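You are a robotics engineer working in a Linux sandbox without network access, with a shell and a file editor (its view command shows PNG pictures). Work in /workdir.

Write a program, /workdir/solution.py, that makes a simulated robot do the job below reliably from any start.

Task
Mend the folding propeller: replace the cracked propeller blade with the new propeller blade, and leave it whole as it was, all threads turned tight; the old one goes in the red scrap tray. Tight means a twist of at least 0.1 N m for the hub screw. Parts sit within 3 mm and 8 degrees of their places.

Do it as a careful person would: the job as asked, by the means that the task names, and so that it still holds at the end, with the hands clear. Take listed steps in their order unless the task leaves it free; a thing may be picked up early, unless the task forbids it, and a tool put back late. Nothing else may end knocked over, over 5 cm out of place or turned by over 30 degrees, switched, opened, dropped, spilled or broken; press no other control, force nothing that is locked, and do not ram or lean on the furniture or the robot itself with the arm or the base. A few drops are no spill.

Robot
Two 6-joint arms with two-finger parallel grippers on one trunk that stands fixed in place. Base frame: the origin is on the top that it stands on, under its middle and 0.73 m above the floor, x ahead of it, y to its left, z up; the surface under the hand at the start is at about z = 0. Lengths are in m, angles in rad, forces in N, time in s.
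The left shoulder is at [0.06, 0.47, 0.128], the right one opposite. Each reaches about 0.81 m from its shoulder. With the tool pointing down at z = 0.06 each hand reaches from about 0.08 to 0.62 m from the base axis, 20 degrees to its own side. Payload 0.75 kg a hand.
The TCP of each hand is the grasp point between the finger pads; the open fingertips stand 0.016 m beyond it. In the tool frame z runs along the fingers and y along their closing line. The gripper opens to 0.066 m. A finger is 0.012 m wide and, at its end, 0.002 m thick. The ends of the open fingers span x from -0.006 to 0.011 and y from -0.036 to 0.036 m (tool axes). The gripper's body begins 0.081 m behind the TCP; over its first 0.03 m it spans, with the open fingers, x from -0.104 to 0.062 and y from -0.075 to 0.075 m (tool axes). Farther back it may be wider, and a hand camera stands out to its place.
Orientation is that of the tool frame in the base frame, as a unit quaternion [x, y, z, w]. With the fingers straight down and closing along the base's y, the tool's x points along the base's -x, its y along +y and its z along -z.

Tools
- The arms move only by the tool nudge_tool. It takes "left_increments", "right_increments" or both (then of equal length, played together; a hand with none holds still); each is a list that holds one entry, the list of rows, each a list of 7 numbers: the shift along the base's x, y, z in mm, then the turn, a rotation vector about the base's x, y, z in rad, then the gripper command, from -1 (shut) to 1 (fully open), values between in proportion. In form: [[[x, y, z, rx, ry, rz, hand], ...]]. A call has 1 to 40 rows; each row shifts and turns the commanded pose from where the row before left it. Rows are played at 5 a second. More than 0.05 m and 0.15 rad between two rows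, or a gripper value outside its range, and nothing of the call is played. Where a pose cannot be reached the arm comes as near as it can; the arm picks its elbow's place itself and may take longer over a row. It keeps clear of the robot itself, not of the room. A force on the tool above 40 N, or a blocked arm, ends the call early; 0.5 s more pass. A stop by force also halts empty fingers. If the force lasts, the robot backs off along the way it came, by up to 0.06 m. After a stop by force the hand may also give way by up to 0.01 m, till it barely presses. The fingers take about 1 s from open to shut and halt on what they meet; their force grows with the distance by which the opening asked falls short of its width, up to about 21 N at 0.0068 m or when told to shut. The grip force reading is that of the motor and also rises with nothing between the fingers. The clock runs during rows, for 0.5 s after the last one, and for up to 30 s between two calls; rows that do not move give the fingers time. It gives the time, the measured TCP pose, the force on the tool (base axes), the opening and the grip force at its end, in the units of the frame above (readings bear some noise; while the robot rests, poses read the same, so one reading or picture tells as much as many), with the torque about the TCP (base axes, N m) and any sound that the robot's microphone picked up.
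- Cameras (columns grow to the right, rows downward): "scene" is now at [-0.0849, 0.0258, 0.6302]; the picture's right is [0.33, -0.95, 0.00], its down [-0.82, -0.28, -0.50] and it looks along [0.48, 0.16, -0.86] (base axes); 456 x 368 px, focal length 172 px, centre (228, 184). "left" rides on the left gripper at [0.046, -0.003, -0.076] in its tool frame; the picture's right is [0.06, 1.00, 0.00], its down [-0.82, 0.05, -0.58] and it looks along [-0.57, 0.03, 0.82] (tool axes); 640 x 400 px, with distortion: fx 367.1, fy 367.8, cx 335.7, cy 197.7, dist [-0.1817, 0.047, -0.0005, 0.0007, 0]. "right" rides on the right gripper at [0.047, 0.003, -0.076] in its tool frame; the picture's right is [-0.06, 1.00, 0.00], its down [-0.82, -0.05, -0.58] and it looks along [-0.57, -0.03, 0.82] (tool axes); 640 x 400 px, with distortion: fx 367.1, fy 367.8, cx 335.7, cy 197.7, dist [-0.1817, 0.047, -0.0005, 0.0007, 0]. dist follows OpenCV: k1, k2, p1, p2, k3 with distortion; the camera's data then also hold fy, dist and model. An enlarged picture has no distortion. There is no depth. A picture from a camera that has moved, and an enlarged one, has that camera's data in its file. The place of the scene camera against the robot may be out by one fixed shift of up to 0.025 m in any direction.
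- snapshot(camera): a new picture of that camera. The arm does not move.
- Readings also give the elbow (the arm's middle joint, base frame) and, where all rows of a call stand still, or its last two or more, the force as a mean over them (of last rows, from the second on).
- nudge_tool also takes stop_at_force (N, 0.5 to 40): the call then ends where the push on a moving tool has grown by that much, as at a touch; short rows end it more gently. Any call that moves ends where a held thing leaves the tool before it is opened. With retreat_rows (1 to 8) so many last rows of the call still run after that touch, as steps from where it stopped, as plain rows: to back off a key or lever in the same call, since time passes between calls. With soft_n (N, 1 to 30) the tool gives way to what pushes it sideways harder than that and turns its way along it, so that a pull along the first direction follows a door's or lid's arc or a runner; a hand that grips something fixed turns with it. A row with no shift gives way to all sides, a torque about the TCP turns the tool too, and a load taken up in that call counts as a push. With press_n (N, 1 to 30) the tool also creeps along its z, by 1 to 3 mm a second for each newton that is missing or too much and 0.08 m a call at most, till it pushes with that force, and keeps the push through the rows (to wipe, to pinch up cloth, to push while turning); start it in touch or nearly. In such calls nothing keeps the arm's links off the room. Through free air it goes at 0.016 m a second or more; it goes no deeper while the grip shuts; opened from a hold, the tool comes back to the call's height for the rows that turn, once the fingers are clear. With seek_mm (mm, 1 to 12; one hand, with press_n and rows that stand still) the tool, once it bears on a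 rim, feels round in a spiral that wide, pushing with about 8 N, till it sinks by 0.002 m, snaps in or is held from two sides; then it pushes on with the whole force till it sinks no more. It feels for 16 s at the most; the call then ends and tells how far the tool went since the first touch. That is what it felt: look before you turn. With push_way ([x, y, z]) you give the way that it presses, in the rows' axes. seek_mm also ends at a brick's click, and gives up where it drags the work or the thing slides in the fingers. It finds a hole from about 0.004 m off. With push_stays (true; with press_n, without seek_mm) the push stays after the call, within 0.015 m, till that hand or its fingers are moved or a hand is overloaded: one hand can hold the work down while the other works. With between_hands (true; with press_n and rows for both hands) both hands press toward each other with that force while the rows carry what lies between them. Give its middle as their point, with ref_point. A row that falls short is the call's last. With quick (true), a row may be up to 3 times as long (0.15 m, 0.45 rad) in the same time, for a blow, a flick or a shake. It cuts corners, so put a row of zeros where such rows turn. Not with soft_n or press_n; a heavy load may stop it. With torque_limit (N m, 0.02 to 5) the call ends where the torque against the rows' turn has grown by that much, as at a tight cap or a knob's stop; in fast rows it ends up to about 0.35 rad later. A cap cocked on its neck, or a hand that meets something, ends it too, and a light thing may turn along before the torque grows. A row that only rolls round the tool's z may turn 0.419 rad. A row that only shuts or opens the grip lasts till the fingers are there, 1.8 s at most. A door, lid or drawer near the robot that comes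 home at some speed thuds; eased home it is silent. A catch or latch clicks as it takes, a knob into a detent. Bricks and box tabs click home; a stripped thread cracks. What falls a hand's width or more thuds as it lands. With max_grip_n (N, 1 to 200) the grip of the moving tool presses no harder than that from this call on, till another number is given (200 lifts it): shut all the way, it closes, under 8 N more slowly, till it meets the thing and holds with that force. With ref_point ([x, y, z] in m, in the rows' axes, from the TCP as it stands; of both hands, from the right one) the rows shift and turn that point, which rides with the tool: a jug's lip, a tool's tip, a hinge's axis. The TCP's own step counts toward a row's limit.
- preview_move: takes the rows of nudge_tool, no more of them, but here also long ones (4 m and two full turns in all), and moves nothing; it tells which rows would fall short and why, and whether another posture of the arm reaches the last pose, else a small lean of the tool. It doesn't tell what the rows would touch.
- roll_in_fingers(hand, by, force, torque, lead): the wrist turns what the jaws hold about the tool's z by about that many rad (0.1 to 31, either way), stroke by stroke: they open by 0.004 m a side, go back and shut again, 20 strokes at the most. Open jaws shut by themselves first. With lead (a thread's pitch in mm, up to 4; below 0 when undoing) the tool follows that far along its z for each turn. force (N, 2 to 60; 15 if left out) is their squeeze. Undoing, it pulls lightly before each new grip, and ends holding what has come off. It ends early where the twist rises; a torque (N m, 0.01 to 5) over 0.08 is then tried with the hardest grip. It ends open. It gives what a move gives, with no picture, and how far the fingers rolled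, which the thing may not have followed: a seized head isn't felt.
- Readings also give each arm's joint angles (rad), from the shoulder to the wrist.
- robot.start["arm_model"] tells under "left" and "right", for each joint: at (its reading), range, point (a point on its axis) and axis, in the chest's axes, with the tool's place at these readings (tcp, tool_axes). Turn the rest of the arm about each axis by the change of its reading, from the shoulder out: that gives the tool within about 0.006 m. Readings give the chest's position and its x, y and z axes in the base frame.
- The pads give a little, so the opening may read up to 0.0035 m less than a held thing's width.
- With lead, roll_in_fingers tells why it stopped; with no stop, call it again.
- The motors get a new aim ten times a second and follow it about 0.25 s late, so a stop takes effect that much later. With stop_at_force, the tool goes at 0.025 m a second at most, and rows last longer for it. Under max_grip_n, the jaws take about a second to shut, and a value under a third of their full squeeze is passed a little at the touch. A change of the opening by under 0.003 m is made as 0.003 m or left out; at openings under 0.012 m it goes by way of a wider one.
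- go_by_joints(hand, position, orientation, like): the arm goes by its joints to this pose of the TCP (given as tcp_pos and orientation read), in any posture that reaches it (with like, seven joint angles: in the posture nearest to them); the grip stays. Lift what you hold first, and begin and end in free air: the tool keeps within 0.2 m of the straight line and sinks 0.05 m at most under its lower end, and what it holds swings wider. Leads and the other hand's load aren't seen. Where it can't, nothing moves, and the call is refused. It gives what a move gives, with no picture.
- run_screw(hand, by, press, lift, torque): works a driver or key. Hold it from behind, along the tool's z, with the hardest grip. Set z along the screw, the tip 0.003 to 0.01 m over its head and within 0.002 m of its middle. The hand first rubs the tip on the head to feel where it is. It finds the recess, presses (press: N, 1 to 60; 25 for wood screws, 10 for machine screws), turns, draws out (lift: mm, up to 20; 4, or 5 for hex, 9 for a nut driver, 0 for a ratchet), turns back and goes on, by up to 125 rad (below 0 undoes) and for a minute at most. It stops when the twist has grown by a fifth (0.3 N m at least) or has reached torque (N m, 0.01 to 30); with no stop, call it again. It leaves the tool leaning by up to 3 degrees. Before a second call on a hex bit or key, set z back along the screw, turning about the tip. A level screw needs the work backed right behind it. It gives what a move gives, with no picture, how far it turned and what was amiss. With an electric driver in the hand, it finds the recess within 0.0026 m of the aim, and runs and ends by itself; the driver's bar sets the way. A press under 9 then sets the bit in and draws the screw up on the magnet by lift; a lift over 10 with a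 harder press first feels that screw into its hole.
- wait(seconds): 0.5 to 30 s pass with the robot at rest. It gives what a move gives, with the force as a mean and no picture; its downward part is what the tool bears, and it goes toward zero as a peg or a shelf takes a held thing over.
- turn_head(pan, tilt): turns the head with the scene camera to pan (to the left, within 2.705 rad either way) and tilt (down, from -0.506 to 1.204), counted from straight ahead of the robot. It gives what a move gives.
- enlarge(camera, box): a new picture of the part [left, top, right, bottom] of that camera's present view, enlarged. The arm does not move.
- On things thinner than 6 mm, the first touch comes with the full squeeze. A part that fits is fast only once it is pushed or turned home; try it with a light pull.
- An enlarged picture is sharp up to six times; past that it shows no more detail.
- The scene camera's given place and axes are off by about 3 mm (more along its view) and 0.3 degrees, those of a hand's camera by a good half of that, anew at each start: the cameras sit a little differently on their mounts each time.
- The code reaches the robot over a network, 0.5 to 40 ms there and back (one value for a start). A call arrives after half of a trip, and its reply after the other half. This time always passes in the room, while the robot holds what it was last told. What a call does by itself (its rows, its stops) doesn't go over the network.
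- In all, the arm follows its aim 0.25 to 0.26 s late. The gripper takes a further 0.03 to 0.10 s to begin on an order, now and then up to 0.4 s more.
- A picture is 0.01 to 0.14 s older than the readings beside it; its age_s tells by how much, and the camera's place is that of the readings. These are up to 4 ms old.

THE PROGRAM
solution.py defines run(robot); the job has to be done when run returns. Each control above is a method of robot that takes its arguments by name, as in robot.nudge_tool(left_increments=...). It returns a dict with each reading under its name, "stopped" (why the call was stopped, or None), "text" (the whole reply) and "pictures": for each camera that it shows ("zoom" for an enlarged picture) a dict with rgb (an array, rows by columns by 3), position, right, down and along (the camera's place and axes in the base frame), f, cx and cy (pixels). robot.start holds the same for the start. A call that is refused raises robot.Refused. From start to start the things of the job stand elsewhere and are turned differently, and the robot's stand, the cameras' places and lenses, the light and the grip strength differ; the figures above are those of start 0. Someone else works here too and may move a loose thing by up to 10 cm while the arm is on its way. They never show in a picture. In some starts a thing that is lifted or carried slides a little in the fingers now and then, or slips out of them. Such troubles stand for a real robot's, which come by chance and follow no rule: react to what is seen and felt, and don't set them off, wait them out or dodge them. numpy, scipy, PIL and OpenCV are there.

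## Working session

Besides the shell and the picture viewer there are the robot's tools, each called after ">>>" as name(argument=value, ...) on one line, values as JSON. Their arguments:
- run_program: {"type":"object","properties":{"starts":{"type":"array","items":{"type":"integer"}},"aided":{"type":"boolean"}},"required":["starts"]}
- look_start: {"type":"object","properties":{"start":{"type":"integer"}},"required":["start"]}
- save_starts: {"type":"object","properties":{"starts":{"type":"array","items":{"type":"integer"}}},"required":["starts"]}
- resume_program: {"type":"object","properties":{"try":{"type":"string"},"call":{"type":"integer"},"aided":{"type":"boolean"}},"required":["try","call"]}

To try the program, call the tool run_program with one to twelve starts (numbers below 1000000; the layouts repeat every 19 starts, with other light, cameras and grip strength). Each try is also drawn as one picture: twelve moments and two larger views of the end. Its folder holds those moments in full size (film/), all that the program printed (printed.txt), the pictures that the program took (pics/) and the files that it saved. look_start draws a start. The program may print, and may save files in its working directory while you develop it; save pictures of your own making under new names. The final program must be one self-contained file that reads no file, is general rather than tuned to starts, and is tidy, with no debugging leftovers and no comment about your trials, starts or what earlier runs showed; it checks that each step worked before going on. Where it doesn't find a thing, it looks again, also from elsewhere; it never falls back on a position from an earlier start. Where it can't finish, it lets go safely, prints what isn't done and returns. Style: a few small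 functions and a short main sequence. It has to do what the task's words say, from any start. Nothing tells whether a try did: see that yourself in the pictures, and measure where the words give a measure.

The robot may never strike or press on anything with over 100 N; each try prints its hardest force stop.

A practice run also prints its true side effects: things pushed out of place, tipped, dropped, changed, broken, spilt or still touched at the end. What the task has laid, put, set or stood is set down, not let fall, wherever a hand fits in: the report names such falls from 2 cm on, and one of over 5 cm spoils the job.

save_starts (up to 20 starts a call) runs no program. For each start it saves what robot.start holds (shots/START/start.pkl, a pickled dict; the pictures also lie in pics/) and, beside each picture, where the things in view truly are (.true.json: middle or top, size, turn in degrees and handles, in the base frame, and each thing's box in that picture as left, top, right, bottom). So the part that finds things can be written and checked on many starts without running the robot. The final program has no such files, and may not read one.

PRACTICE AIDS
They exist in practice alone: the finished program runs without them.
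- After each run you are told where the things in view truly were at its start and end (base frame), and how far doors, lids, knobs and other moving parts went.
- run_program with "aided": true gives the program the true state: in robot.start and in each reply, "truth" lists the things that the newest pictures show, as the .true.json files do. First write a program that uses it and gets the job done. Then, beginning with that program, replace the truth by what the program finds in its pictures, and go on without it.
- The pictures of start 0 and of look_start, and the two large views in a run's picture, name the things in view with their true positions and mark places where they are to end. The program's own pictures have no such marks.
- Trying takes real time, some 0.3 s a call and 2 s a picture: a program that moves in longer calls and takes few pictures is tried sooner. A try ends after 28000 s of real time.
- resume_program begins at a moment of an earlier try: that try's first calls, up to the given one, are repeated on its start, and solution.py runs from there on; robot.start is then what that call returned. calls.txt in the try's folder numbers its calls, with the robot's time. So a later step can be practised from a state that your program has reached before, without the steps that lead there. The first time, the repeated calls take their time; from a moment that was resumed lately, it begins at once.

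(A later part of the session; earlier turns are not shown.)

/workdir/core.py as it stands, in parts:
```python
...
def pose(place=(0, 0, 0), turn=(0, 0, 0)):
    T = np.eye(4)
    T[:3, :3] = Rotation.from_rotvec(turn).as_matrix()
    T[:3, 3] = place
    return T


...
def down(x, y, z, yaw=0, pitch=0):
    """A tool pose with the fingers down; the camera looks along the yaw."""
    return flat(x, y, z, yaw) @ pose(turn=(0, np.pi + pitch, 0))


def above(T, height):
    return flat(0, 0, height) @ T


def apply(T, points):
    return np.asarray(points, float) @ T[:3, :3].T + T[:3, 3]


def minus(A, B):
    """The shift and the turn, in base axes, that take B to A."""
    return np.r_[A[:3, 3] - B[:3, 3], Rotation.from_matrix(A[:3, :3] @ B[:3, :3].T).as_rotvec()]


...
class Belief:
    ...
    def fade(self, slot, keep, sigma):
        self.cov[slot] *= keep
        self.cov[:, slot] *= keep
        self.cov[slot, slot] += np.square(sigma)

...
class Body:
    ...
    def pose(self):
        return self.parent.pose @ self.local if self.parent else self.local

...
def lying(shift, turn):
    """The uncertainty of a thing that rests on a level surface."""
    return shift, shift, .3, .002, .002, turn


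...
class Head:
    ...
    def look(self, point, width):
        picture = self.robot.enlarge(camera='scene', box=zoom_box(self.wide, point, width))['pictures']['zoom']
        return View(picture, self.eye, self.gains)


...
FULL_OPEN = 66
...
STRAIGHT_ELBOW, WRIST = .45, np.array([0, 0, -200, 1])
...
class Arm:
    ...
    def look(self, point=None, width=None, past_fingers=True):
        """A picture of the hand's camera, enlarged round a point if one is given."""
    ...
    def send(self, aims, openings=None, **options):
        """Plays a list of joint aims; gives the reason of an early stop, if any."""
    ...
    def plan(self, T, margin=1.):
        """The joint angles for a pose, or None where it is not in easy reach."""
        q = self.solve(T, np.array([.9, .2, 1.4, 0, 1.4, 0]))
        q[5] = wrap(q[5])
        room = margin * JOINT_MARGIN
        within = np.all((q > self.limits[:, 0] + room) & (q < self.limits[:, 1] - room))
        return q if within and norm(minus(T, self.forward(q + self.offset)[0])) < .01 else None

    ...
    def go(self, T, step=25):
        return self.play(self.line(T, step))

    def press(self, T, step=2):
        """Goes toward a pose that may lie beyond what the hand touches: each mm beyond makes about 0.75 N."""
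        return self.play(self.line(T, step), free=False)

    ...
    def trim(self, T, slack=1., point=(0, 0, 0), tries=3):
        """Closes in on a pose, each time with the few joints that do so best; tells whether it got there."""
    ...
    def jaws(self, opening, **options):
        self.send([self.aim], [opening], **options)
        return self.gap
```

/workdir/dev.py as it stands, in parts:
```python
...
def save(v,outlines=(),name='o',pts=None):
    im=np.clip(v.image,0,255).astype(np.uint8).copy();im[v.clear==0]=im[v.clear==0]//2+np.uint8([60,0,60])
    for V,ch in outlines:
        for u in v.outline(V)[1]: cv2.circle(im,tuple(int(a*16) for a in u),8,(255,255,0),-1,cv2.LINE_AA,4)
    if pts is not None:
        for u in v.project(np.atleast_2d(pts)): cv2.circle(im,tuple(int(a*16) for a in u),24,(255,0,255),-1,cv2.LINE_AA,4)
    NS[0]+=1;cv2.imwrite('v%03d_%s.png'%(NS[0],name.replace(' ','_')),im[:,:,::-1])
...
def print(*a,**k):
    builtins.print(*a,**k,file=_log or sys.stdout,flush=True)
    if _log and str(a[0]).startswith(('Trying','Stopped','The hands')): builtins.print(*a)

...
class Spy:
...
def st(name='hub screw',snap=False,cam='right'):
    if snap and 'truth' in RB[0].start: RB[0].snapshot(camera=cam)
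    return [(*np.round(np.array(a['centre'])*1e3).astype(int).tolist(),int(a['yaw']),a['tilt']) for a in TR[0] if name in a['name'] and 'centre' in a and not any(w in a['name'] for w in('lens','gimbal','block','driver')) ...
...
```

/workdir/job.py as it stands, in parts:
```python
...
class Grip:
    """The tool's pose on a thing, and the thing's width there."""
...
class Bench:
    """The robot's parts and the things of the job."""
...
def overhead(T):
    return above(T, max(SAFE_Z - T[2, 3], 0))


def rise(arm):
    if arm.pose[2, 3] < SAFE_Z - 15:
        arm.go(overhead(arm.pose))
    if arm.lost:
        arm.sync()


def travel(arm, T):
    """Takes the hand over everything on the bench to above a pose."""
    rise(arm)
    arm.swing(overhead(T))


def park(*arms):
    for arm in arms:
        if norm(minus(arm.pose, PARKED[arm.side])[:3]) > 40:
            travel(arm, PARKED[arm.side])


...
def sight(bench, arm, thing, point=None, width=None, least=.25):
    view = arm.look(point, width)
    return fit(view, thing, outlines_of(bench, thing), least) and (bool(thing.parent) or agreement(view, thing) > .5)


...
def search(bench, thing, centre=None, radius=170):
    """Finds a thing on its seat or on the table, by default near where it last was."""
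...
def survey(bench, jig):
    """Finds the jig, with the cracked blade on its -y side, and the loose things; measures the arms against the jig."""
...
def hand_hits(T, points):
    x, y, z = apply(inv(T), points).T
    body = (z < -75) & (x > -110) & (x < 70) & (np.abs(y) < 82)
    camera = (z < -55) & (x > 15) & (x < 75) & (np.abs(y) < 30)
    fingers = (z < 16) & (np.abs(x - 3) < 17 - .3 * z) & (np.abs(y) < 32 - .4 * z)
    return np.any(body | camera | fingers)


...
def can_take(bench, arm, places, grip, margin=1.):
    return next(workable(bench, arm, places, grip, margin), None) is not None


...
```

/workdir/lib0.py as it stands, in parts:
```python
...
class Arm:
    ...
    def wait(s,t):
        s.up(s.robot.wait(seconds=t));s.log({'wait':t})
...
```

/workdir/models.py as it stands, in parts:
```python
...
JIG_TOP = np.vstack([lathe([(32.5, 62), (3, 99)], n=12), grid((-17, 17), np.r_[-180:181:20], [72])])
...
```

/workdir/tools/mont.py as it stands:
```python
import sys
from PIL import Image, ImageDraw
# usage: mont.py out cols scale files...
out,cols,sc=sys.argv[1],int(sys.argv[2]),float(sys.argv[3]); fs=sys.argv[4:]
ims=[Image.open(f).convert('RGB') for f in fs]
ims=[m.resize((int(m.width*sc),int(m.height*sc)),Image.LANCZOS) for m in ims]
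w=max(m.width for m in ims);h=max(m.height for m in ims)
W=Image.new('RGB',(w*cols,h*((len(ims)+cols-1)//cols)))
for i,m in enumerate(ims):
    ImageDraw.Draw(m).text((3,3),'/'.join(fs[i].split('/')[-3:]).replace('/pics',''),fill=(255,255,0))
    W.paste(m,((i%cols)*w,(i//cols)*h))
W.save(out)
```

```bash
cd /workdir; F='s/\[\([^)]*\), \([^)]*\), (\([^)]*\))\]/\1/'; awk '/===== scrap/{p=1} p' runs/086_start21/log.txt | grep -v TRUTH | tr -s ' ' | sed -E "$F" | cut -c1-150 | tail -14; awk '/===== scrap/{p=1} p' runs/086_start24/log.txt | grep -v TRUTH | tr -s ' ' | sed -E "$F" | cut -c1-130 | grep -v 'agree.*1. 1. *\]' | head -48
```

```text
 fit32 cracked blade True 106 176 rel [ 0.4 0.2 0.7 -0.1 -0. 0. ] at [358.6 -67. 62.1 -0. -0. -90.1]
at r t555 [ 0.6 -0.4 0.6 0.1 -0.2 0. ] F [-0.4 0.6 -1.4] gap 36.0 
shut r t556 [ 0.4 -0.9 0.9 -0.1 -0.2 0.1] F [-3.7 -6.4 0.3] gap 23.2 
up r t558 [-0.2 -0.2 -1.4 -0.2 0.1 -0. ] F [ 1.9 3.1 -2.2] gap 23.2 
 !! right t563.8 stopped in row 15 (right hand): the held thing left the tool; the commanded pose is now the measured one 
Trying again: the right arm was held up on its way: stopped in row 15 (right hand): the held thing left the tool; the commanded pose is now the measur
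in tray 0.62 [541.2 137.9 0. 0. 0. -89.8]
locate cracked blade 0.87 [333. -33.3 0. 0. 0. 84.7]
 fit34 cracked blade False 14 96 rel [ 0.5 -2. 1.5 -0. -0. 0. ] at [335.6 -33.8 0. 0. -0. 84.7]
locate scrap tray 1.00 [475.2 169.9 0. 0. 0. 96.7]
 fit36 scrap tray True 70 142 rel [-2.1 -0.6 1.1 -0. 3.3 4.4] at [476.1 172.1 -0. -0. 0. 91.2]
in tray 0.62 [544.1 140.1 0. -0. -0. -91.8]
Stopped, as the cracked blade cannot be brought into reach. Not done: put the cracked blade in the scrap tray; set the new blade on its pin; put the h
===== end 570.3
===== scrap 520.6
locate scrap tray 1.00 [413.7 169.3 0. 0. 0. 94.7]
 fit29 scrap tray True 73 143 rel [-2.3 -2.5 3. -0.1 2.3 3.1] at [417. 171.7 -0.1 -0. 0. 90.9]
in tray 0.56 [439. 87.7 0. 0. 0. 8.5]
hand over cracked blade right 0 to [220. 0. 0. 0. 0. 135.] left 0
 fit30 cracked blade True 65 134 rel [ 0.3 -0.6 0. 0.1 0.1 -0. ] at [300.1 -67.7 62. 0.1 0. -90. ]
 fit31 cracked blade True 71 140 rel [ 0.2 -0.3 -0.5 0.1 0.1 0. ] at [300.1 -67.8 62. 0.1 0. -89.9]
 fit32 cracked blade True 103 179 rel [ 0. -0.2 0.2 -0. -0. -0. ] at [300.1 -67.8 62. 0.1 0. -89.9]
at r t539 [ 0.2 0.7 0. -0. -0. -0.1] F [1. 2.6 0.4] gap 36.1 
shut r t540 [-0. 0.4 0.6 -0.2 0.1 -0.1] F [-5.7 -9.3 -0.4] gap 23.3 
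up r t542 [ 0.7 2. -2.3 -0.1 0.2 -0. ] F [-0.6 -0.6 -1.9] gap 23.3 
 fit33 cracked blade True 106 149 rel [-0.1 -0.4 0.1 0.2 0.1 -0.1] at [219.1 -0.6 30.3 0.1 0.4 135.3]
 fit34 cracked blade True 94 154 rel [-0. -0. 0. -0. -0. -0.] at [219.3 -0.7 30.3 0. 0.4 135.3]
in hand cracked blade [-0.2 0.1 0.9 -0.1 -0.4 -0.2] gap 23.3 (170, 55, 35, 135, 1)
set r t560 [-0.2 0.6 -0.2 0.1 0. 0. ] F [1.6 5. 0.4] gap 23.3 
carry cracked blade left [-0. 0. 19. 0. 0. 0.] to [418.3 93.6 4. -0. 0. 90.9]
 fit35 cracked blade True 90 112 rel [-1.2 1.5 -0.2 -0.2 -0.2 0.2] at [220.4 1. 0. 0. -0. 134.7]
 fit36 cracked blade False 0 138 rel [0. 0. 0. 0. 0. 0.] at [220.4 1. 0. 0. -0. 134.7]
Trying again: the cracked blade is not where it was
in tray 0.56 [439.4 87. 0. 0. 0. 8.5]
locate cracked blade 0.95 [170.4 -73. 0. 0. 0. 142.9]
 fit38 cracked blade True 82 110 rel [ 0.6 -0.6 0.8 0. -0.6 -0.9] at [171.3 -73.6 -0. -0. 0. 143.9]
locate scrap tray 1.00 [413.4 169. 0. 0. 0. 84.7]
 fit40 scrap tray True 81 142 rel [-2.2 -3.8 3.4 -0.1 -3.1 -4.4] at [418.3 171.1 -0.1 -0. 0. 90.1]
in tray 0.56 [438.3 149.1 0. 0. 0. 4.5]
hand over cracked blade right 0 to [220. 0. 0. 0. 0. 135.] left 0
 fit41 cracked blade True 88 112 rel [ 0.3 -1.4 -0.5 0.1 0.2 -0.2] at [172. -74.2 -0. 0. 0. 144.2]
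 agree cracked blade [1. 1. 0.88 1. ]
 fit42 cracked blade True 102 141 rel [-0.4 -0.6 0.1 -0. 0.1 -0. ] at [172.6 -74.1 -0.1 0. 0. 144.2]
 agree cracked blade [1. 1. 0.89 1. ]
 fit43 cracked blade True 104 178 rel [-1. 0. -0. -0. -0.4 0.6] at [173.2 -73.3 -0.1 0. 0. 143.5]
at r t606 [ 0.3 -0.6 -1. -0.3 0. -0. ] F [ 0.2 0.9 -2.2] gap 36.1 
shut r t607 [ 0.3 -0.6 -1. -0.3 0. -0.1] F [-0.1 0.3 -0.2] gap 23.3 
up r t609 [ 1.2 1.3 0.2 -0.1 0. -0.1] F [ 1.5 5.1 -0.1] gap 23.3 
 fit44 cracked blade True 61 147 rel [-0.1 -0.9 1.4 4.4 0.2 -0.8] at [219.3 0.2 30.3 -5.2 2.1 135.6]
 fit45 cracked blade True 88 152 rel [ 0. -0. 0. -0. -0. 0.] at [219.3 0.2 30.3 -5.2 2. 135.6]
in hand cracked blade [-2.2 0.1 0.5 0.3 -4.3 -0.8] gap 23.3 (170, 54, 22, 136, 11)
set r t621 [ 0.4 0.6 -2.1 0.1 0.1 0.2] F [ 1.8 7.7 -0.3] gap 23.3 
carry cracked blade left [-0. 0. 19. 0. 0. 0.] to [418.4 93.2 4. -0. 0. 90.1]
 fit46 cracked blade True 93 112 rel [-0.7 0.5 -0.2 -0.2 0.6 -0.8] at [220.7 -0. 0. 0. -0. 135.9]
 fit47 cracked blade True 98 141 rel [ 0.1 0.1 -0.7 -0.1 0.1 -0. ] at [221. -0.4 0. 0. -0. 136. ]
 fit48 cracked blade True 107 177 rel [ 0.2 0.7 0.4 0. -0.5 0.7] at [220.3 -0.1 0. 0. -0. 135.2]
at l t647 [ 0.5 0.2 -1.1 0.1 0.1 0.1] F [ 3. -8. 1.1] gap 36.1 
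shut l t648 [ 0.8 -0.8 -0.1 -0.2 0. 0.1] F [ 3.7 -9.5 1.1] gap 23.3 
up l t650 [-0.1 0.3 -3.3 0.2 0.1 -0. ] F [ 1.8 -6.7 -2.1] gap 23.3 
 fit49 scrap tray True 72 74 rel [ 3.8 -0. 1. -0.2 0.1 0.2] at [416.1 171. -0.1 -0. 0. 89.9]
 fit50 cracked blade True 94 146 rel [ 0.2 0.3 -1.4 -0.8 0.5 -0.8] at [414.1 95. 34.3 0.9 -0.6 90.7]
 fit51 cracked blade True 79 149 rel [-0. 0. -0.1 0.1 0. -0. ] at [414.4 94.8 34.7 0.8 -0.6 90.7]
```

```bash
cd /workdir && F='s/\[\([^)]*\), \([^)]*\), (\([^)]*\))\]/\1/'; awk '/===== fit_blade/{p=1} p' runs/086_start24/log.txt | grep -v TRUTH | tr -s ' ' | sed -E "$F" | cut -c1-130 | grep -v 'agree.*1. 1. *\]' | head -22; grep -A1 'fingers missed' runs/086_start24/log.txt | grep -o "('blade', [^]]*]" ; ls runs/086_start24/v05[2-9]* runs/086_start21/v03[3-5]*;  python3 tools/mont.py /tmp/m.png 3 .66 runs/086_start24/v05[2-4]* runs/086_start21/v03[34]*
```

```text
===== fit_blade 684.0
hand over new blade left 42 to [220. 16. 0. 0. 0. 105.] right 0
 fit52 new blade True 67 67 rel [ 1.2 3. 1.9 -0.2 -0.1 0.4] at [ -8.3 103. 0. 0. -0. 32.8]
 fit53 new blade True 81 86 rel [-0.4 1. 0.5 -0. -0.1 0.2] at [ -7.3 103.2 0. 0. -0. 32.6]
 fit54 new blade True 98 133 rel [ 1.4 -0. 0.4 -0. 0. 0.1] at [ -7.9 104.1 0. 0. -0. 32.6]
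at l t699 [ 1.4 -0.4 1.1 -0.1 -0.1 -0.2] F [ 2.1 -4.1 -0.2] gap 34.3 
missed l t700 [ 5.9 -5.9 9.4 -1.8 -0.4 0.8] F [ 0.1 7.5 12.1] gap 1.3 
Trying again: the fingers missed the new blade
locate new blade 1.00 [ 6.1 78.1 0. 0. 0. 44.6]
 fit56 new blade True 85 106 rel [-0.8 -0.6 0.2 -0. 0. 0.1] at [ 6.7 78.9 0. 0. -0. 44.5]
hand over new blade left 42 to [220. 16. 0. 0. 0. 105.] right 0
 fit57 new blade True 67 68 rel [-0.3 2.4 0.5 -0. -0.1 0.2] at [ 8.2 80.6 0. 0. -0. 44.2]
 fit58 new blade True 79 86 rel [-0.3 0.2 -0.4 0. -0. -0. ] at [ 8.3 80.8 0. 0. -0. 44.2]
 fit59 new blade True 99 133 rel [ 0.6 -0.2 0.1 -0. 0. 0. ] at [ 7.8 80.9 0. 0. -0. 44.2]
at l t720 [-0.4 1. 0.7 0. -0.1 0.2] F [-0.6 9.5 3.8] gap 34.3 
missed l t721 [-2.4 -1.1 3.2 -0.6 -0. -0.2] F [-3.8 9.3 6.4] gap 0.0 
Trying again: the fingers missed the new blade
locate new blade 1.00 [ 5.8 78.9 0. 0. 0. 44.6]
 fit61 new blade True 82 107 rel [ 0.2 -0.6 0.1 -0. -0.2 -0.2] at [ 6.4 78.8 0. 0. -0. 44.9]
hand over new blade left 42 to [220. 16. 0. 0. 0. 105.] right 0
 fit62 new blade True 63 67 rel [-0.1 2. 0.7 -0.1 -0.1 0.1] at [ 7.6 80.1 0. 0. -0. 44.7]
 fit63 new blade True 81 84 rel [ 0.1 0.2 -0.3 0. -0.1 0.1] at [ 7.5 80.5 0. 0. -0. 44.5]
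('blade', [(305, 46, 67, 90, 0), (68, 133, 2, 45, 174), (421, 174, 9, 90, 0)]
('blade', [(305, 46, 67, 90, 0), (67, 133, 2, 45, 174), (421, 174, 9, 90, 0)]
('blade', [(305, 46, 67, 90, 0), (66, 134, 2, 45, 174), (421, 174, 9, 90, 0)]
('blade', [(305, 46, 67, 90, 0), (67, 133, 2, 45, 174), (421, 174, 9, 90, 0)]
('blade', [(305, 46, 67, 90, 0), (66, 133, 2, 46, 174), (421, 174, 9, 90, 0)]
('blade', [(305, 46, 67, 90, 0), (65, 133, 2, 46, 174), (421, 174, 9, 90, 0)]
runs/086_start21/v033_locate.png
runs/086_start21/v034_cracked_blade.png
runs/086_start21/v035_locate.png
runs/086_start24/v052_new_blade.png
runs/086_start24/v053_new_blade.png
runs/086_start24/v054_new_blade.png
runs/086_start24/v055_locate.png
runs/086_start24/v056_new_blade.png
runs/086_start24/v057_new_blade.png
runs/086_start24/v058_new_blade.png
runs/086_start24/v059_new_blade.png
```

View /tmp/m.png

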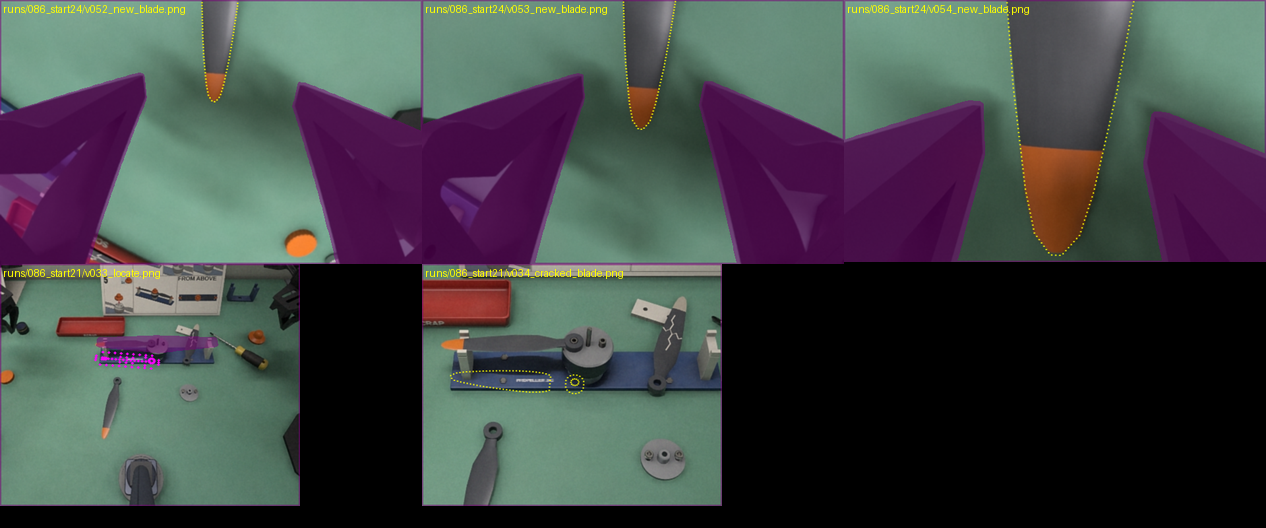

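```bash
cd /workdir && grep -h 'hand over\|^carry.*blade' runs/086_start2[2-9]/log.txt | tr -s ' ' | cut -c1-90; cat > e.py <<'E'
def trial(b,x,pitch,depth,force,flip):
    arm,t=b.left,b.new;w={45:30.5,58:33,76:32.6,104:28.4,135:22}[x]
    g=Grip(down(x,0,6*abs(np.sin(pitch)),flip,pitch)@pose((0,0,-16)),w);hand=lambda h=0:above(t.pose@g.pose,h)
    if not can_take(b,arm,t.pose[None],g): return
    arm.opening=FULL_OPEN;travel(arm,hand());LOUD[0]=0
    for height,width in ((None,None),(55,None),(22,95)):
        if height: arm.opening=w+(10 if width else 30);arm.go(hand(height))
        b.belief.fade(t.slot,1,np.multiply(lying(3,.03),[1,1,0,0,0,1]));sight(b,arm,t,apply(hand(),(0,0,12)) if width else None,width)
    arm.go(hand(6),8);arm.trim(hand(5),1.5,tries=2);arm.press(hand(depth))
    a=minus(arm.pose,hand())[2];fa=arm.reply['left_wrist_force'][2]
    arm.jaws(0,max_grip_n=force);arm.send([arm.aim]*3);c=minus(arm.pose,hand())[2];fc=arm.reply['left_wrist_force'][2];gap=arm.gap
    home=t.pose;top=hand(25);arm.go(top,4);tr=[q for q in st('blade',True,'left') if q[2]<55]
    print('TRIAL x%d p%.2f f%d d%.0f F%d | z %.1f F%.0f -> z %.1f F%.0f gap %.1f (%.1f) %.1f'%(x,pitch,flip>1,depth,force,a,fa,c,fc,gap,w,arm.gap),[q[2:5:2] for q in tr])
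    arm.press(hand(2),3);arm.jaws(w+12,max_grip_n=200);arm.go(hand(25),6);rise(arm);park(arm)
    search(b,t)
    return [q for q in st('blade',True,'scene') if q[2]<55][0][4]>90
def main(robot):
    robot=Spy(robot);b=Bench(robot);survey(b,b.jig);arm=b.left;t=b.new
    rng=np.random.default_rng(int(abs(robot.start['left_tcp_pos'][0])*1e4))
    for T in (down(215,0,35,np.pi,-.6),down(84,-70,35,np.pi/2,-.6),down(84,70,35,-np.pi/2,-.6)):
        T=t.pose@T
        if arm.plan(T) is not None and arm.plan(overhead(T)) is not None and not hand_hits(T,apply(b.jig.pose,JIG_TOP)) and (T@WRIST)[0]<380:
            travel(arm,T);arm.go(T);save(arm.look(past_fingers=False),name='side');rise(arm)
    n=0
    while robot.wait(seconds=.5)['time_s']<420 and n<200:
        n+=1
        if trial(b,rng.choice([45,58,76,104,135]),rng.choice([.25,.45,-.25,-.45]),rng.choice([-1,-3,-5]),int(rng.choice([9,200])),rng.choice([0,np.pi])): print('FLIPPED');break
E
./mk
```

```text
carry cracked blade right [-0. 0. 19. 0. 0. 0.] to [346.3 -48.2 4. -0. 0. 90.4]
hand over new blade left 0 to [180. 48. 0. 0. 0. 165.] right 9
hand over new blade right 9 to [ 172. -208. 0. 0. 0. -90.] right 0
hand over cracked blade right 0 to [220. 0. 0. 0. 0. 135.] left 0
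carry cracked blade left [-0. 0. 19. 0. 0. 0.] to [418.3 93.6 4. -0. 0. 90.9]
hand over cracked blade right 0 to [220. 0. 0. 0. 0. 135.] left 0
carry cracked blade left [-0. 0. 19. 0. 0. 0.] to [418.4 93.2 4. -0. 0. 90.1]
hand over new blade left 42 to [220. 16. 0. 0. 0. 105.] right 0
hand over new blade left 42 to [220. 16. 0. 0. 0. 105.] right 0
hand over new blade left 42 to [220. 16. 0. 0. 0. 105.] right 0
hand over new blade left 42 to [220. 16. 0. 0. 0. 105.] right 0
hand over new blade left 42 to [220. 16. 0. 0. 0. 105.] right 0
hand over new blade left 42 to [220. 16. 0. 0. 0. 105.] right 0
hand over cracked blade right 0 to [ 220. 0. 0. -0. -0. -135.] left 0
carry cracked blade left [-0. 0. 19. 0. 0. 0.] to [418. 95.4 4. -0. 0. 89.8]
hand over new blade left 0 to [ 220. 0. 0. -0. -0. -135.] right 0
hand over cracked blade right 0 to [ 236. 0. 0. -0. -0. -150.] left 0
carry cracked blade left [-0. 0. 19. 0. 0. 0.] to [471.6 246.4 3.9 -0. -0. -89. ]
hand over new blade left 0 to [ 244. 0. 0. -0. -0. -150.] right 0
hand over cracked blade right 0 to [220. -32. 0. 0. 0. 150.] left 0
carry cracked blade left [-0. 0. 19. 0. 0. 0.] to [475.3 249.5 3.9 -0. 0. -89. ]
hand over new blade left 6 to [244. -48. 0. 0. 0. 150.] right 0
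hand over cracked blade right 0 to [ 380. -32. 0. -0. -0. -105.] left 9
carry cracked blade left [ -3.7 -1.4 20. 20. 3.5 -158.8] to [372.5 90.8 4. -0. 0. 91. ]
hand over new blade left 23 to [364. 16. 0. 0. 0. -90.] right 6
hand over new blade right 6 to [ 156. -128. 0. 0. 0. -90.] right 0
hand over cracked blade right 0 to [ 228. 0. 0. -0. -0. -135.] left 0
carry cracked blade left [-0. 0. 19. 0. 0. 0.] to [418.7 200.2 4. -0. -0. -89.9]
hand over new blade left 0 to [ 228. 0. 0. -0. -0. -150.] right 0
```

>>> run_program(starts=[10,13,3,18,32,37], aided=true)

```text
start 10: the program ran to its end; ended at 77 s after 80 calls; force stops 0; side effects: none; picture: runs/087_start10/film.png
truly, at the start (base frame, m): propeller blade middle [0.305, -0.004, 0.067], turned 90.0 degrees; propeller blade middle [0.228, 0.184, 0.005], turned 71.0 degrees; hub plate middle [0.305, -0.1, 0.08], turned -90.0 degrees; spinner cap middle [0.305, -0.1, 0.094], turned -90.0 degrees; cracked propeller blade middle [0.305, -0.196, 0.067], turned -90.0 degrees; scrap top [0.42, 0.12, 0.004], turned -90.0 degrees; red scrap tray middle [0.42, 0.12, 0.011], turned -90.0 degrees; screw block middle [0.4, -0.156, 0.004], turned -108.0 degrees; cross screwdriver middle [0.143, -0.237, 0.015], turned 109.0 degrees; propeller leaflet middle [0.583, -0.066, 0.133], turned -89.0 degrees; camera lens middle [0.41, 0.355, 0.015], turned -90.0 degrees; lens cap middle [0.225, 0.355, 0.006], turned -90.0 degrees; gimbal yoke middle [0.57, -0.43, 0.033], turned -92.0 degrees
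truly, at the end (base frame, m): propeller blade middle [0.305, -0.004, 0.067], turned 90.0 degrees; propeller blade middle [0.241, 0.176, 0.002], turned 76.0 degrees; hub plate middle [0.305, -0.1, 0.08], turned -90.0 degrees; spinner cap middle [0.305, -0.1, 0.094], turned -90.0 degrees; cracked propeller blade middle [0.305, -0.196, 0.067], turned -90.0 degrees; scrap top [0.42, 0.12, 0.004], turned -90.0 degrees; lens cap middle [0.225, 0.355, 0.006], turned -90.0 degrees; camera lens middle [0.41, 0.355, 0.015], turned -90.0 degrees; large silver thumb nut middle [0.225, 0.43, 0.007], turned -90.0 degrees; survey camera middle [0.41, 0.465, 0.022], turned -90.0 degrees; cross screwdriver middle [0.143, -0.237, 0.015], turned 109.0 degrees; pan motor middle [0.225, 0.505, 0.01], turned -90.0 degrees; screw block middle [0.4, -0.156, 0.004], turned -108.0 degrees; red scrap tray middle [0.42, 0.12, 0.011], turned -90.0 degrees; gimbal yoke middle [0.57, -0.43, 0.033], turned -92.0 degrees; gimbal mounting plate middle [0.31, 0.63, 0.024], turned -90.0 degrees

start 13: the program ran to its end; ended at 162 s after 130 calls; force stops 0; side effects: none; picture: runs/087_start13/film.png
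truly, at the start (base frame, m): propeller blade middle [0.355, -0.004, 0.067], turned 90.0 degrees; propeller blade middle [0.309, 0.201, 0.005], turned -4.0 degrees; hub plate middle [0.355, -0.1, 0.08], turned -90.0 degrees; spinner cap middle [0.355, -0.1, 0.094], turned -90.0 degrees; cracked propeller blade middle [0.355, -0.196, 0.067], turned -90.0 degrees; scrap top [0.47, 0.12, 0.004], turned -90.0 degrees; cross screwdriver middle [0.23, -0.281, 0.015], turned 114.0 degrees; screw block middle [0.485, -0.187, 0.004], turned -80.0 degrees; red scrap tray middle [0.47, 0.12, 0.011], turned -90.0 degrees; lens cap middle [0.275, 0.355, 0.006], turned -90.0 degrees; propeller leaflet middle [0.639, -0.095, 0.133], turned -91.0 degrees; camera lens middle [0.46, 0.355, 0.015], turned -90.0 degrees
truly, at the end (base frame, m): propeller blade middle [0.355, -0.004, 0.067], turned 90.0 degrees; propeller blade middle [0.307, 0.201, 0.002], turned 0.0 degrees; spinner cap middle [0.355, -0.1, 0.094], turned -90.0 degrees; cracked propeller blade middle [0.355, -0.196, 0.067], turned -90.0 degrees; scrap top [0.47, 0.12, 0.004], turned -90.0 degrees; lens cap middle [0.275, 0.355, 0.006], turned -90.0 degrees; cross screwdriver middle [0.23, -0.281, 0.015], turned 114.0 degrees; large silver thumb nut middle [0.275, 0.43, 0.007], turned -90.0 degrees; camera lens middle [0.46, 0.355, 0.015], turned -90.0 degrees; pan motor middle [0.275, 0.505, 0.01], turned -90.0 degrees; survey camera middle [0.46, 0.465, 0.022], turned -90.0 degrees; screw block middle [0.485, -0.187, 0.004], turned -80.0 degrees; red scrap tray middle [0.47, 0.12, 0.011], turned -90.0 degrees; gimbal mounting plate middle [0.36, 0.63, 0.024], turned -90.0 degrees; gimbal yoke middle [0.62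, -0.43, 0.033], turned -92.0 degrees; propeller leaflet middle [0.639, -0.095, 0.133], turned -91.0 degrees

start 3: the program ran to its end; ended at 449 s after 355 calls; force stops 2, the hardest at 40 N; side effects: none; picture: runs/087_start3/film.png
truly, at the start (base frame, m): propeller blade middle [0.255, 0.046, 0.067], turned 90.0 degrees; propeller blade middle [0.19, 0.233, 0.005], turned -125.0 degrees; hub plate middle [0.255, -0.05, 0.08], turned -90.0 degrees; spinner cap middle [0.255, -0.05, 0.094], turned -90.0 degrees; cracked propeller blade middle [0.255, -0.146, 0.067], turned -90.0 degrees; scrap top [0.347, 0.028, 0.004], turned -89.0 degrees; propeller leaflet middle [0.519, 0.016, 0.133], turned -92.0 degrees; red scrap tray middle [0.347, 0.028, 0.011], turned -89.0 degrees; screw block middle [0.347, -0.211, 0.004], turned -62.0 degrees; cross screwdriver middle [0.115, -0.156, 0.015], turned 61.0 degrees; camera lens middle [0.36, 0.405, 0.015], turned -90.0 degrees; gimbal yoke middle [0.52, -0.38, 0.033], turned -92.0 degrees; lens cap middle [0.175, 0.405, 0.006], turned -90.0 degrees
truly, at the end (base frame, m): propeller blade middle [0.255, 0.046, 0.067], turned 90.0 degrees; propeller blade middle [0.203, 0.208, 0.005], turned -174.0 degrees; hub plate middle [0.255, -0.05, 0.08], turned -90.0 degrees; spinner cap middle [0.255, -0.05, 0.094], turned -90.0 degrees; cracked propeller blade middle [0.255, -0.146, 0.067], turned -90.0 degrees; scrap top [0.347, 0.028, 0.004], turned -89.0 degrees; camera lens middle [0.36, 0.405, 0.015], turned -90.0 degrees; screw block middle [0.347, -0.211, 0.004], turned -62.0 degrees; lens cap middle [0.175, 0.405, 0.006], turned -90.0 degrees; survey camera middle [0.36,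 0.515, 0.022], turned -90.0 degrees; large silver thumb nut middle [0.175, 0.48, 0.007], turned -90.0 degrees; gimbal yoke middle [0.52, -0.38, 0.033], turned -92.0 degrees; pan motor middle [0.175, 0.555, 0.01], turned -90.0 degrees; cross screwdriver middle [0.115, -0.156, 0.015], turned 61.0 degrees; red scrap tray middle [0.347, 0.028, 0.011], turned -89.0 degrees; gimbal mounting plate middle [0.26, 0.68, 0.024], turned -90.0 degrees

start 18: the program ran to its end; ended at 453 s after 346 calls; force stops 3, the hardest at 44 N; side effects: none; picture: runs/087_start18/film.png
truly, at the start (base frame, m): propeller blade middle [0.305, -0.004, 0.067], turned 90.0 degrees; propeller blade middle [0.186, 0.161, 0.005], turned 144.0 degrees; hub plate middle [0.305, -0.1, 0.08], turned -90.0 degrees; spinner cap middle [0.305, -0.1, 0.094], turned -90.0 degrees; cracked propeller blade middle [0.305, -0.196, 0.067], turned -90.0 degrees; scrap top [0.42, 0.12, 0.004], turned -90.0 degrees; red scrap tray middle [0.42, 0.12, 0.011], turned -90.0 degrees; screw block middle [0.406, -0.13, 0.004], turned -117.0 degrees; propeller leaflet middle [0.594, -0.055, 0.133], turned -90.0 degrees; cross screwdriver middle [0.11, -0.225, 0.015], turned 91.0 degrees; camera lens middle [0.41, 0.355, 0.015], turned -90.0 degrees; lens cap middle [0.225, 0.355, 0.006], turned -90.0 degrees; gimbal yoke middle [0.57, -0.43, 0.033], turned -92.0 degrees; large silver thumb nut middle [0.225, 0.43, 0.007], turned -90.0 degrees
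truly, at the end (base frame, m): propeller blade middle [0.305, -0.004, 0.067], turned 90.0 degrees; propeller blade middle [0.158, 0.125, 0.005], turned 106.0 degrees; hub plate middle [0.305, -0.1, 0.08], turned -90.0 degrees; spinner cap middle [0.305, -0.1, 0.094], turned -90.0 degrees; cracked propeller blade middle [0.305, -0.196, 0.067], turned -90.0 degrees; scrap top [0.42, 0.12, 0.004], turned -90.0 degrees; lens cap middle [0.225, 0.355, 0.006], turned -90.0 degrees; camera lens middle [0.41, 0.355, 0.015], turned -90.0 degrees; large silver thumb nut middle [0.225, 0.43, 0.007], turned -90.0 degrees; survey camera middle [0.41, 0.465, 0.022], turned -90.0 degrees; pan motor middle [0.225, 0.505, 0.01], turned -90.0 degrees; cross screwdriver middle [0.11, -0.225, 0.015], turned 91.0 degrees; screw block middle [0.406, -0.13, 0.004], turned -117.0 degrees; red scrap tray middle [0.42, 0.12, 0.011], turned -90.0 degrees; gimbal yoke middle [0.57, -0.43, 0.033], turned -92.0 degrees; gimbal mounting plate middle [0.31, 0.63, 0.024], turned -90.0 degrees

start 32: the program ran to its end; ended at 153 s after 131 calls; force stops 0; side effects: none; picture: runs/087_start32/film.png
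truly, at the start (base frame, m): propeller blade middle [0.355, -0.004, 0.067], turned 90.0 degrees; propeller blade middle [0.309, 0.201, 0.005], turned -4.0 degrees; hub plate middle [0.355, -0.1, 0.08], turned -90.0 degrees; spinner cap middle [0.355, -0.1, 0.094], turned -90.0 degrees; cracked propeller blade middle [0.355, -0.196, 0.067], turned -90.0 degrees; scrap top [0.47, 0.12, 0.004], turned -90.0 degrees; cross screwdriver middle [0.23, -0.281, 0.015], turned 114.0 degrees; red scrap tray middle [0.47, 0.12, 0.011], turned -90.0 degrees; screw block middle [0.485, -0.187, 0.004], turned -80.0 degrees; lens cap middle [0.275, 0.355, 0.006], turned -90.0 degrees; camera lens middle [0.46, 0.355, 0.015], turned -90.0 degrees; propeller leaflet middle [0.639, -0.095, 0.133], turned -91.0 degrees; large silver thumb nut middle [0.275, 0.43, 0.007], turned -90.0 degrees; survey camera middle [0.46, 0.465, 0.022], turned -90.0 degrees
truly, at the end (base frame, m): propeller blade middle [0.355, -0.004, 0.067], turned 90.0 degrees; propeller blade middle [0.309, 0.174, 0.002], turned -6.0 degrees; spinner cap middle [0.355, -0.1, 0.094], turned -90.0 degrees; cracked propeller blade middle [0.355, -0.196, 0.067], turned -90.0 degrees; scrap top [0.47, 0.12, 0.004], turned -90.0 degrees; lens cap middle [0.275, 0.355, 0.006], turned -90.0 degrees; cross screwdriver middle [0.23, -0.281, 0.015], turned 114.0 degrees; large silver thumb nut middle [0.275, 0.43, 0.007], turned -90.0 degrees; camera lens middle [0.46, 0.355, 0.015], turned -90.0 degrees; pan motor middle [0.275, 0.505, 0.01], turned -90.0 degrees; survey camera middle [0.46, 0.465, 0.022], turned -90.0 degrees; screw block middle [0.485, -0.187, 0.004], turned -80.0 degrees; red scrap tray middle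 [0.47, 0.12, 0.011], turned -90.0 degrees; gimbal mounting plate middle [0.36, 0.63, 0.024], turned -90.0 degrees; gimbal yoke middle [0.62, -0.43, 0.033], turned -92.0 degrees; propeller leaflet middle [0.639, -0.095, 0.133], turned -91.0 degrees

start 37: the program ran to its end; ended at 424 s after 313 calls; force stops 1, the hardest at 48 N; side effects: none; picture: runs/087_start37/film.png
truly, at the start (base frame, m): propeller blade middle [0.305, -0.004, 0.067], turned 90.0 degrees; propeller blade middle [0.186, 0.161, 0.005], turned 144.0 degrees; hub plate middle [0.305, -0.1, 0.08], turned -90.0 degrees; spinner cap middle [0.305, -0.1, 0.094], turned -90.0 degrees; cracked propeller blade middle [0.305, -0.196, 0.067], turned -90.0 degrees; scrap top [0.42, 0.12, 0.004], turned -90.0 degrees; screw block middle [0.406, -0.13, 0.004], turned -117.0 degrees; red scrap tray middle [0.42, 0.12, 0.011], turned -90.0 degrees; gimbal yoke middle [0.57, -0.43, 0.033], turned -92.0 degrees; cross screwdriver middle [0.11, -0.225, 0.015], turned 91.0 degrees; propeller leaflet middle [0.594, -0.055, 0.133], turned -90.0 degrees; lens cap middle [0.225, 0.355, 0.006], turned -90.0 degrees; camera lens middle [0.41, 0.355, 0.015], turned -90.0 degrees
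truly, at the end (base frame, m): propeller blade middle [0.305, -0.004, 0.067], turned 90.0 degrees; propeller blade middle [0.244, 0.204, 0.005], turned 97.0 degrees; hub plate middle [0.305, -0.1, 0.08], turned -90.0 degrees; spinner cap middle [0.305, -0.1, 0.094], turned -90.0 degrees; cracked propeller blade middle [0.305, -0.196, 0.067], turned -90.0 degrees; scrap top [0.42, 0.12, 0.004], turned -90.0 degrees; lens cap middle [0.225, 0.355, 0.006], turned -90.0 degrees; camera lens middle [0.41, 0.355, 0.015], turned -90.0 degrees; large silver thumb nut middle [0.225, 0.43, 0.007], turned -90.0 degrees; survey camera middle [0.41, 0.465, 0.022], turned -90.0 degrees; pan motor middle [0.225, 0.505, 0.01], turned -90.0 degrees; cross screwdriver middle [0.11, -0.225, 0.015], turned 91.0 degrees; screw block middle [0.406, -0.13, 0.004], turned -117.0 degrees; red scrap tray middle [0.42, 0.12, 0.011], turned -90.0 degrees; gimbal yoke middle [0.57, -0.43, 0.033], turned -92.0 degrees; gimbal mounting plate middle [0.31, 0.63, 0.024], turned -90.0 degrees
```

```bash
cd /workdir && for s in 10 13 3 18 32 37; do grep -E 'TRIAL|FLIP|!!' runs/087_start$s/log.txt | sed "s/^TRIAL/$s/" | cut -c1-100; done | grep -v '!!' | sort -k2,2V -k3,3 ; ls runs/087_start*/*side*; python3 tools/mont.py /tmp/m.png 2 1 $(ls runs/087_start*/*side* | head -4)
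```

```text
FLIPPED
FLIPPED
FLIPPED
37 x45 p-0.25 f0 d-1 F200 | z -0.7 F0 -> z 5.8 F13 gap 18.5 (30.5) 3.2 [(23, 73)]
13 x45 p0.25 f1 d-3 F200 | z -1.2 F3 -> z 5.0 F16 gap 17.4 (30.5) 2.1 [(22, 71)]
3 x45 p0.25 f1 d-5 F9 | z -1.6 F12 -> z -1.8 F15 gap 31.9 (30.5) 0.0 [(5, 0)]
37 x45 p0.25 f0 d-5 F9 | z -2.2 F6 -> z -1.9 F1 gap 31.5 (30.5) 31.5 [(33, 1)]
18 x45 p0.45 f0 d-1 F9 | z -1.1 F-1 -> z 0.8 F1 gap 23.6 (30.5) 0.0 [(5, 0)]
3 x45 p0.45 f0 d-5 F200 | z -2.5 F8 -> z 3.8 F23 gap 18.2 (30.5) 1.9 [(23, 73)]
13 x58 p-0.25 f1 d-5 F9 | z 1.2 F13 -> z 0.9 F16 gap 32.7 (33.0) 0.0 [(5, 0)]
18 x58 p-0.25 f0 d-1 F200 | z -1.1 F-0 -> z 9.9 F18 gap 11.2 (33.0) 1.6 [(19, 72)]
18 x58 p-0.25 f1 d-5 F9 | z 1.2 F17 -> z 1.0 F17 gap 40.2 (33.0) 10.2 [(5, 0)]
32 x58 p-0.25 f0 d-5 F200 | z -1.3 F12 -> z 1.6 F15 gap 23.7 (33.0) 1.9 [(19, 72)]
3 x58 p0.25 f1 d-1 F9 | z -1.5 F1 -> z -1.5 F4 gap 30.8 (33.0) 14.1 [(5, 0)]
18 x76 p-0.25 f1 d-1 F200 | z 0.5 F5 -> z 7.4 F17 gap 16.0 (32.6) 1.0 [(17, 79)]
18 x76 p-0.25 f1 d-5 F200 | z 1.3 F18 -> z 5.9 F20 gap 19.2 (32.6) 1.2 [(17, 75)]
3 x76 p-0.25 f1 d-3 F200 | z -0.4 F8 -> z 4.4 F19 gap 19.0 (32.6) 1.1 [(20, 77)]
32 x76 p-0.25 f0 d-5 F9 | z -0.2 F7 -> z 0.2 F5 gap 29.6 (32.6) 0.0 [(5, 0)]
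37 x76 p-0.25 f0 d-1 F9 | z -0.9 F1 -> z -0.6 F2 gap 30.9 (32.6) 0.0 [(5, 0)]
37 x76 p-0.25 f1 d-1 F200 | z 0.6 F4 -> z 6.2 F10 gap 18.1 (32.6) 1.3 [(18, 77)]
37 x76 p-0.25 f1 d-5 F9 | z 0.9 F19 -> z 0.9 F14 gap 0.0 (32.6) 0.0 [(5, 0)]
18 x76 p-0.45 f0 d-5 F9 | z -0.1 F10 -> z -0.3 F11 gap 31.6 (32.6) 11.2 [(5, 0)]
18 x76 p0.25 f1 d-1 F9 | z -1.0 F-1 -> z 0.3 F3 gap 28.4 (32.6) 0.0 [(5, 0)]
3 x76 p0.25 f1 d-1 F9 | z -1.9 F-0 -> z -1.8 F1 gap 31.9 (32.6) 12.5 [(5, 0)]
37 x76 p0.25 f0 d-1 F9 | z -2.5 F-1 -> z 0.3 F2 gap 22.9 (32.6) 0.0 [(5, 0)]
13 x104 p-0.45 f1 d-1 F200 | z 3.3 F8 -> z 7.2 F14 gap 13.5 (28.4) 0.9 [(18, 78)]
3 x104 p-0.45 f0 d-1 F9 | z 1.0 F7 -> z 1.0 F6 gap 28.9 (28.4) 1.5 [(5, 0)]
3 x104 p-0.45 f0 d-1 F9 | z 1.9 F8 -> z 1.4 F11 gap 32.7 (28.4) 0.4 [(5, 0)]
37 x104 p-0.45 f0 d-5 F200 | z 1.4 F16 -> z 3.0 F17 gap 24.4 (28.4) 1.0 [(17, 75)]
10 x104 p0.25 f1 d-3 F200 | z 0.0 F8 -> z 4.7 F19 gap 15.3 (28.4) 1.0 [(22, 76)]
18 x104 p0.25 f1 d-3 F200 | z -1.1 F6 -> z -1.5 F4 gap 27.4 (28.4) 27.4 [(29, 1)]
3 x104 p0.25 f1 d-1 F200 | z -1.0 F1 -> z 6.1 F16 gap 12.2 (28.4) 0.4 [(18, 80)]
3 x104 p0.45 f1 d-1 F9 | z -1.0 F-2 -> z -1.6 F-0 gap 27.7 (28.4) 0.0 [(5, 0)]
3 x104 p0.45 f1 d-3 F200 | z -1.4 F4 -> z 3.8 F18 gap 14.1 (28.4) 0.4 [(20, 84)]
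32 x104 p0.45 f1 d-1 F9 | z -0.8 F0 -> z 0.6 F3 gap 20.4 (28.4) 0.0 [(5, 0)]
3 x135 p-0.25 f0 d-3 F9 | z 1.0 F12 -> z 1.8 F9 gap 21.3 (22.0) 0.0 [(5, 0)]
37 x135 p-0.45 f0 d-5 F9 | z 1.9 F19 -> z 2.0 F16 gap 26.5 (22.0) 0.0 [(5, 0)]
37 x135 p-0.45 f1 d-5 F200 | z 2.4 F2 -> z 5.3 F9 gap 0.0 (22.0) 0.0 [(5, 0)]
18 x135 p0.25 f1 d-1 F200 | z -1.2 F-0 -> z 4.6 F13 gap 8.2 (22.0) 0.2 [(25, 84)]
18 x135 p0.25 f1 d-5 F200 | z -0.5 F11 -> z -0.9 F9 gap 19.8 (22.0) 19.8 [(31, 1)]
3 x135 p0.25 f1 d-3 F200 | z -1.7 F1 -> z -1.7 F3 gap 19.8 (22.0) 19.8 [(31, 2)]
18 x135 p0.45 f1 d-3 F9 | z -2.1 F2 -> z -2.0 F2 gap 20.6 (22.0) 2.2 [(5, 0)]
37 x135 p0.45 f1 d-3 F200 | z -1.1 F6 -> z -1.3 F6 gap 20.2 (22.0) 20.0 [(20, 10)]
runs/087_start10/v014_side.png
runs/087_start13/v014_side.png
runs/087_start18/v014_side.png
runs/087_start32/v014_side.png
runs/087_start37/v014_side.png
```

View /tmp/m.png

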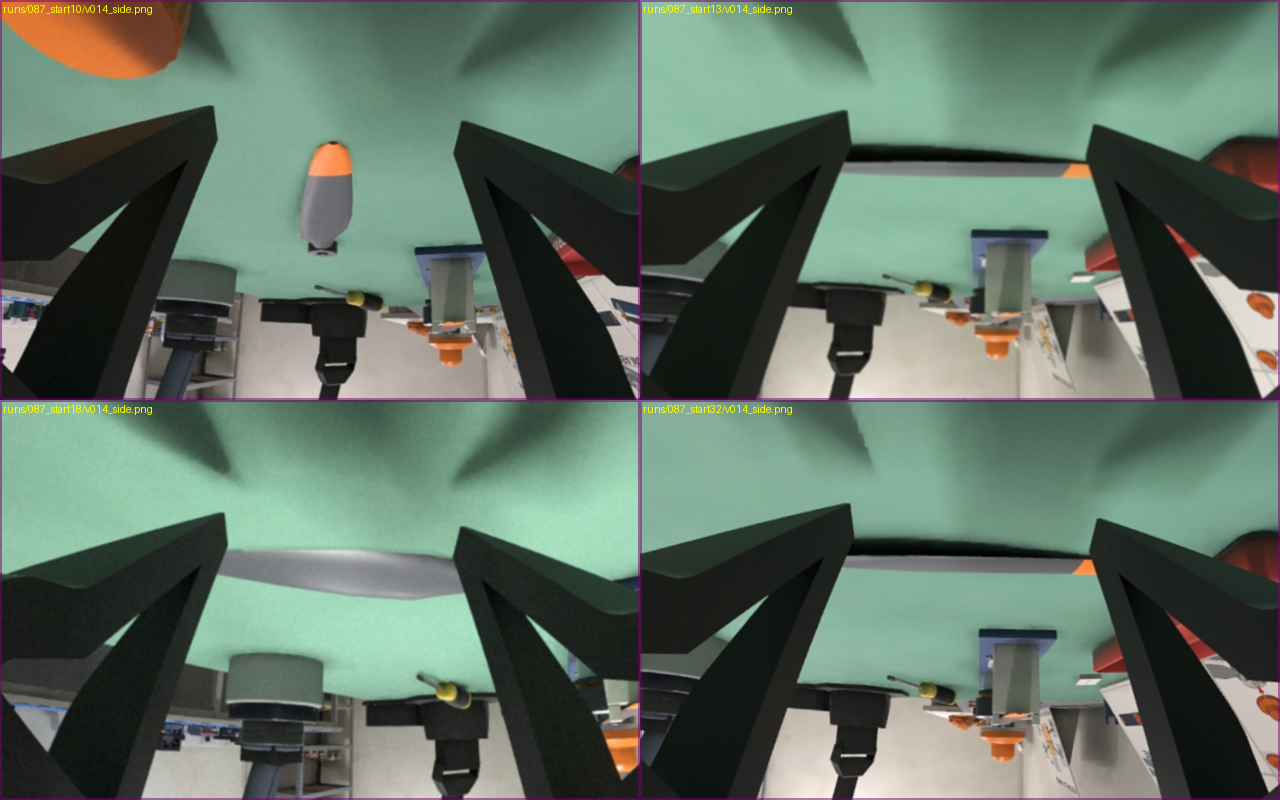

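```bash
cd /workdir; python3 - <<'E'
s=open('e.py').read()
s=s.replace("def trial(b,x,pitch,depth,force,flip):","def trial(b,x,pitch,depth,roll,flip,force=200):")
s=s.replace("{45:30.5,58:33,76:32.6,104:28.4,135:22}","{23:21,135:22,146:18.5}")
s=s.replace("down(x,0,6*abs(np.sin(pitch)),flip,pitch)","pose(turn=(roll,0,0))@down(x,0,6*abs(np.sin(pitch)),flip,pitch)")
s=s.replace("d%.0f F%d |","d%.0f r%.2f |").replace("depth,force,a,fa","depth,roll,a,fa")
i=s.index("    for T in (down(215");j=s.index("    n=0")
s=s[:i]+s[j:]
s=s.replace("rng.choice([45,58,76,104,135]),rng.choice([.25,.45,-.25,-.45]),rng.choice([-1,-3,-5]),int(rng.choice([9,200]))","rng.choice([23,135,135,146,146]),rng.choice([0,.25,.25,.45]),rng.choice([-3,-5]),rng.choice([-.08,0,.08])")
s=s.replace("<420","<520").replace("n<200","n<400")
open('e.py','w').write(s)
E
./mk
```

```text
(no output)
```

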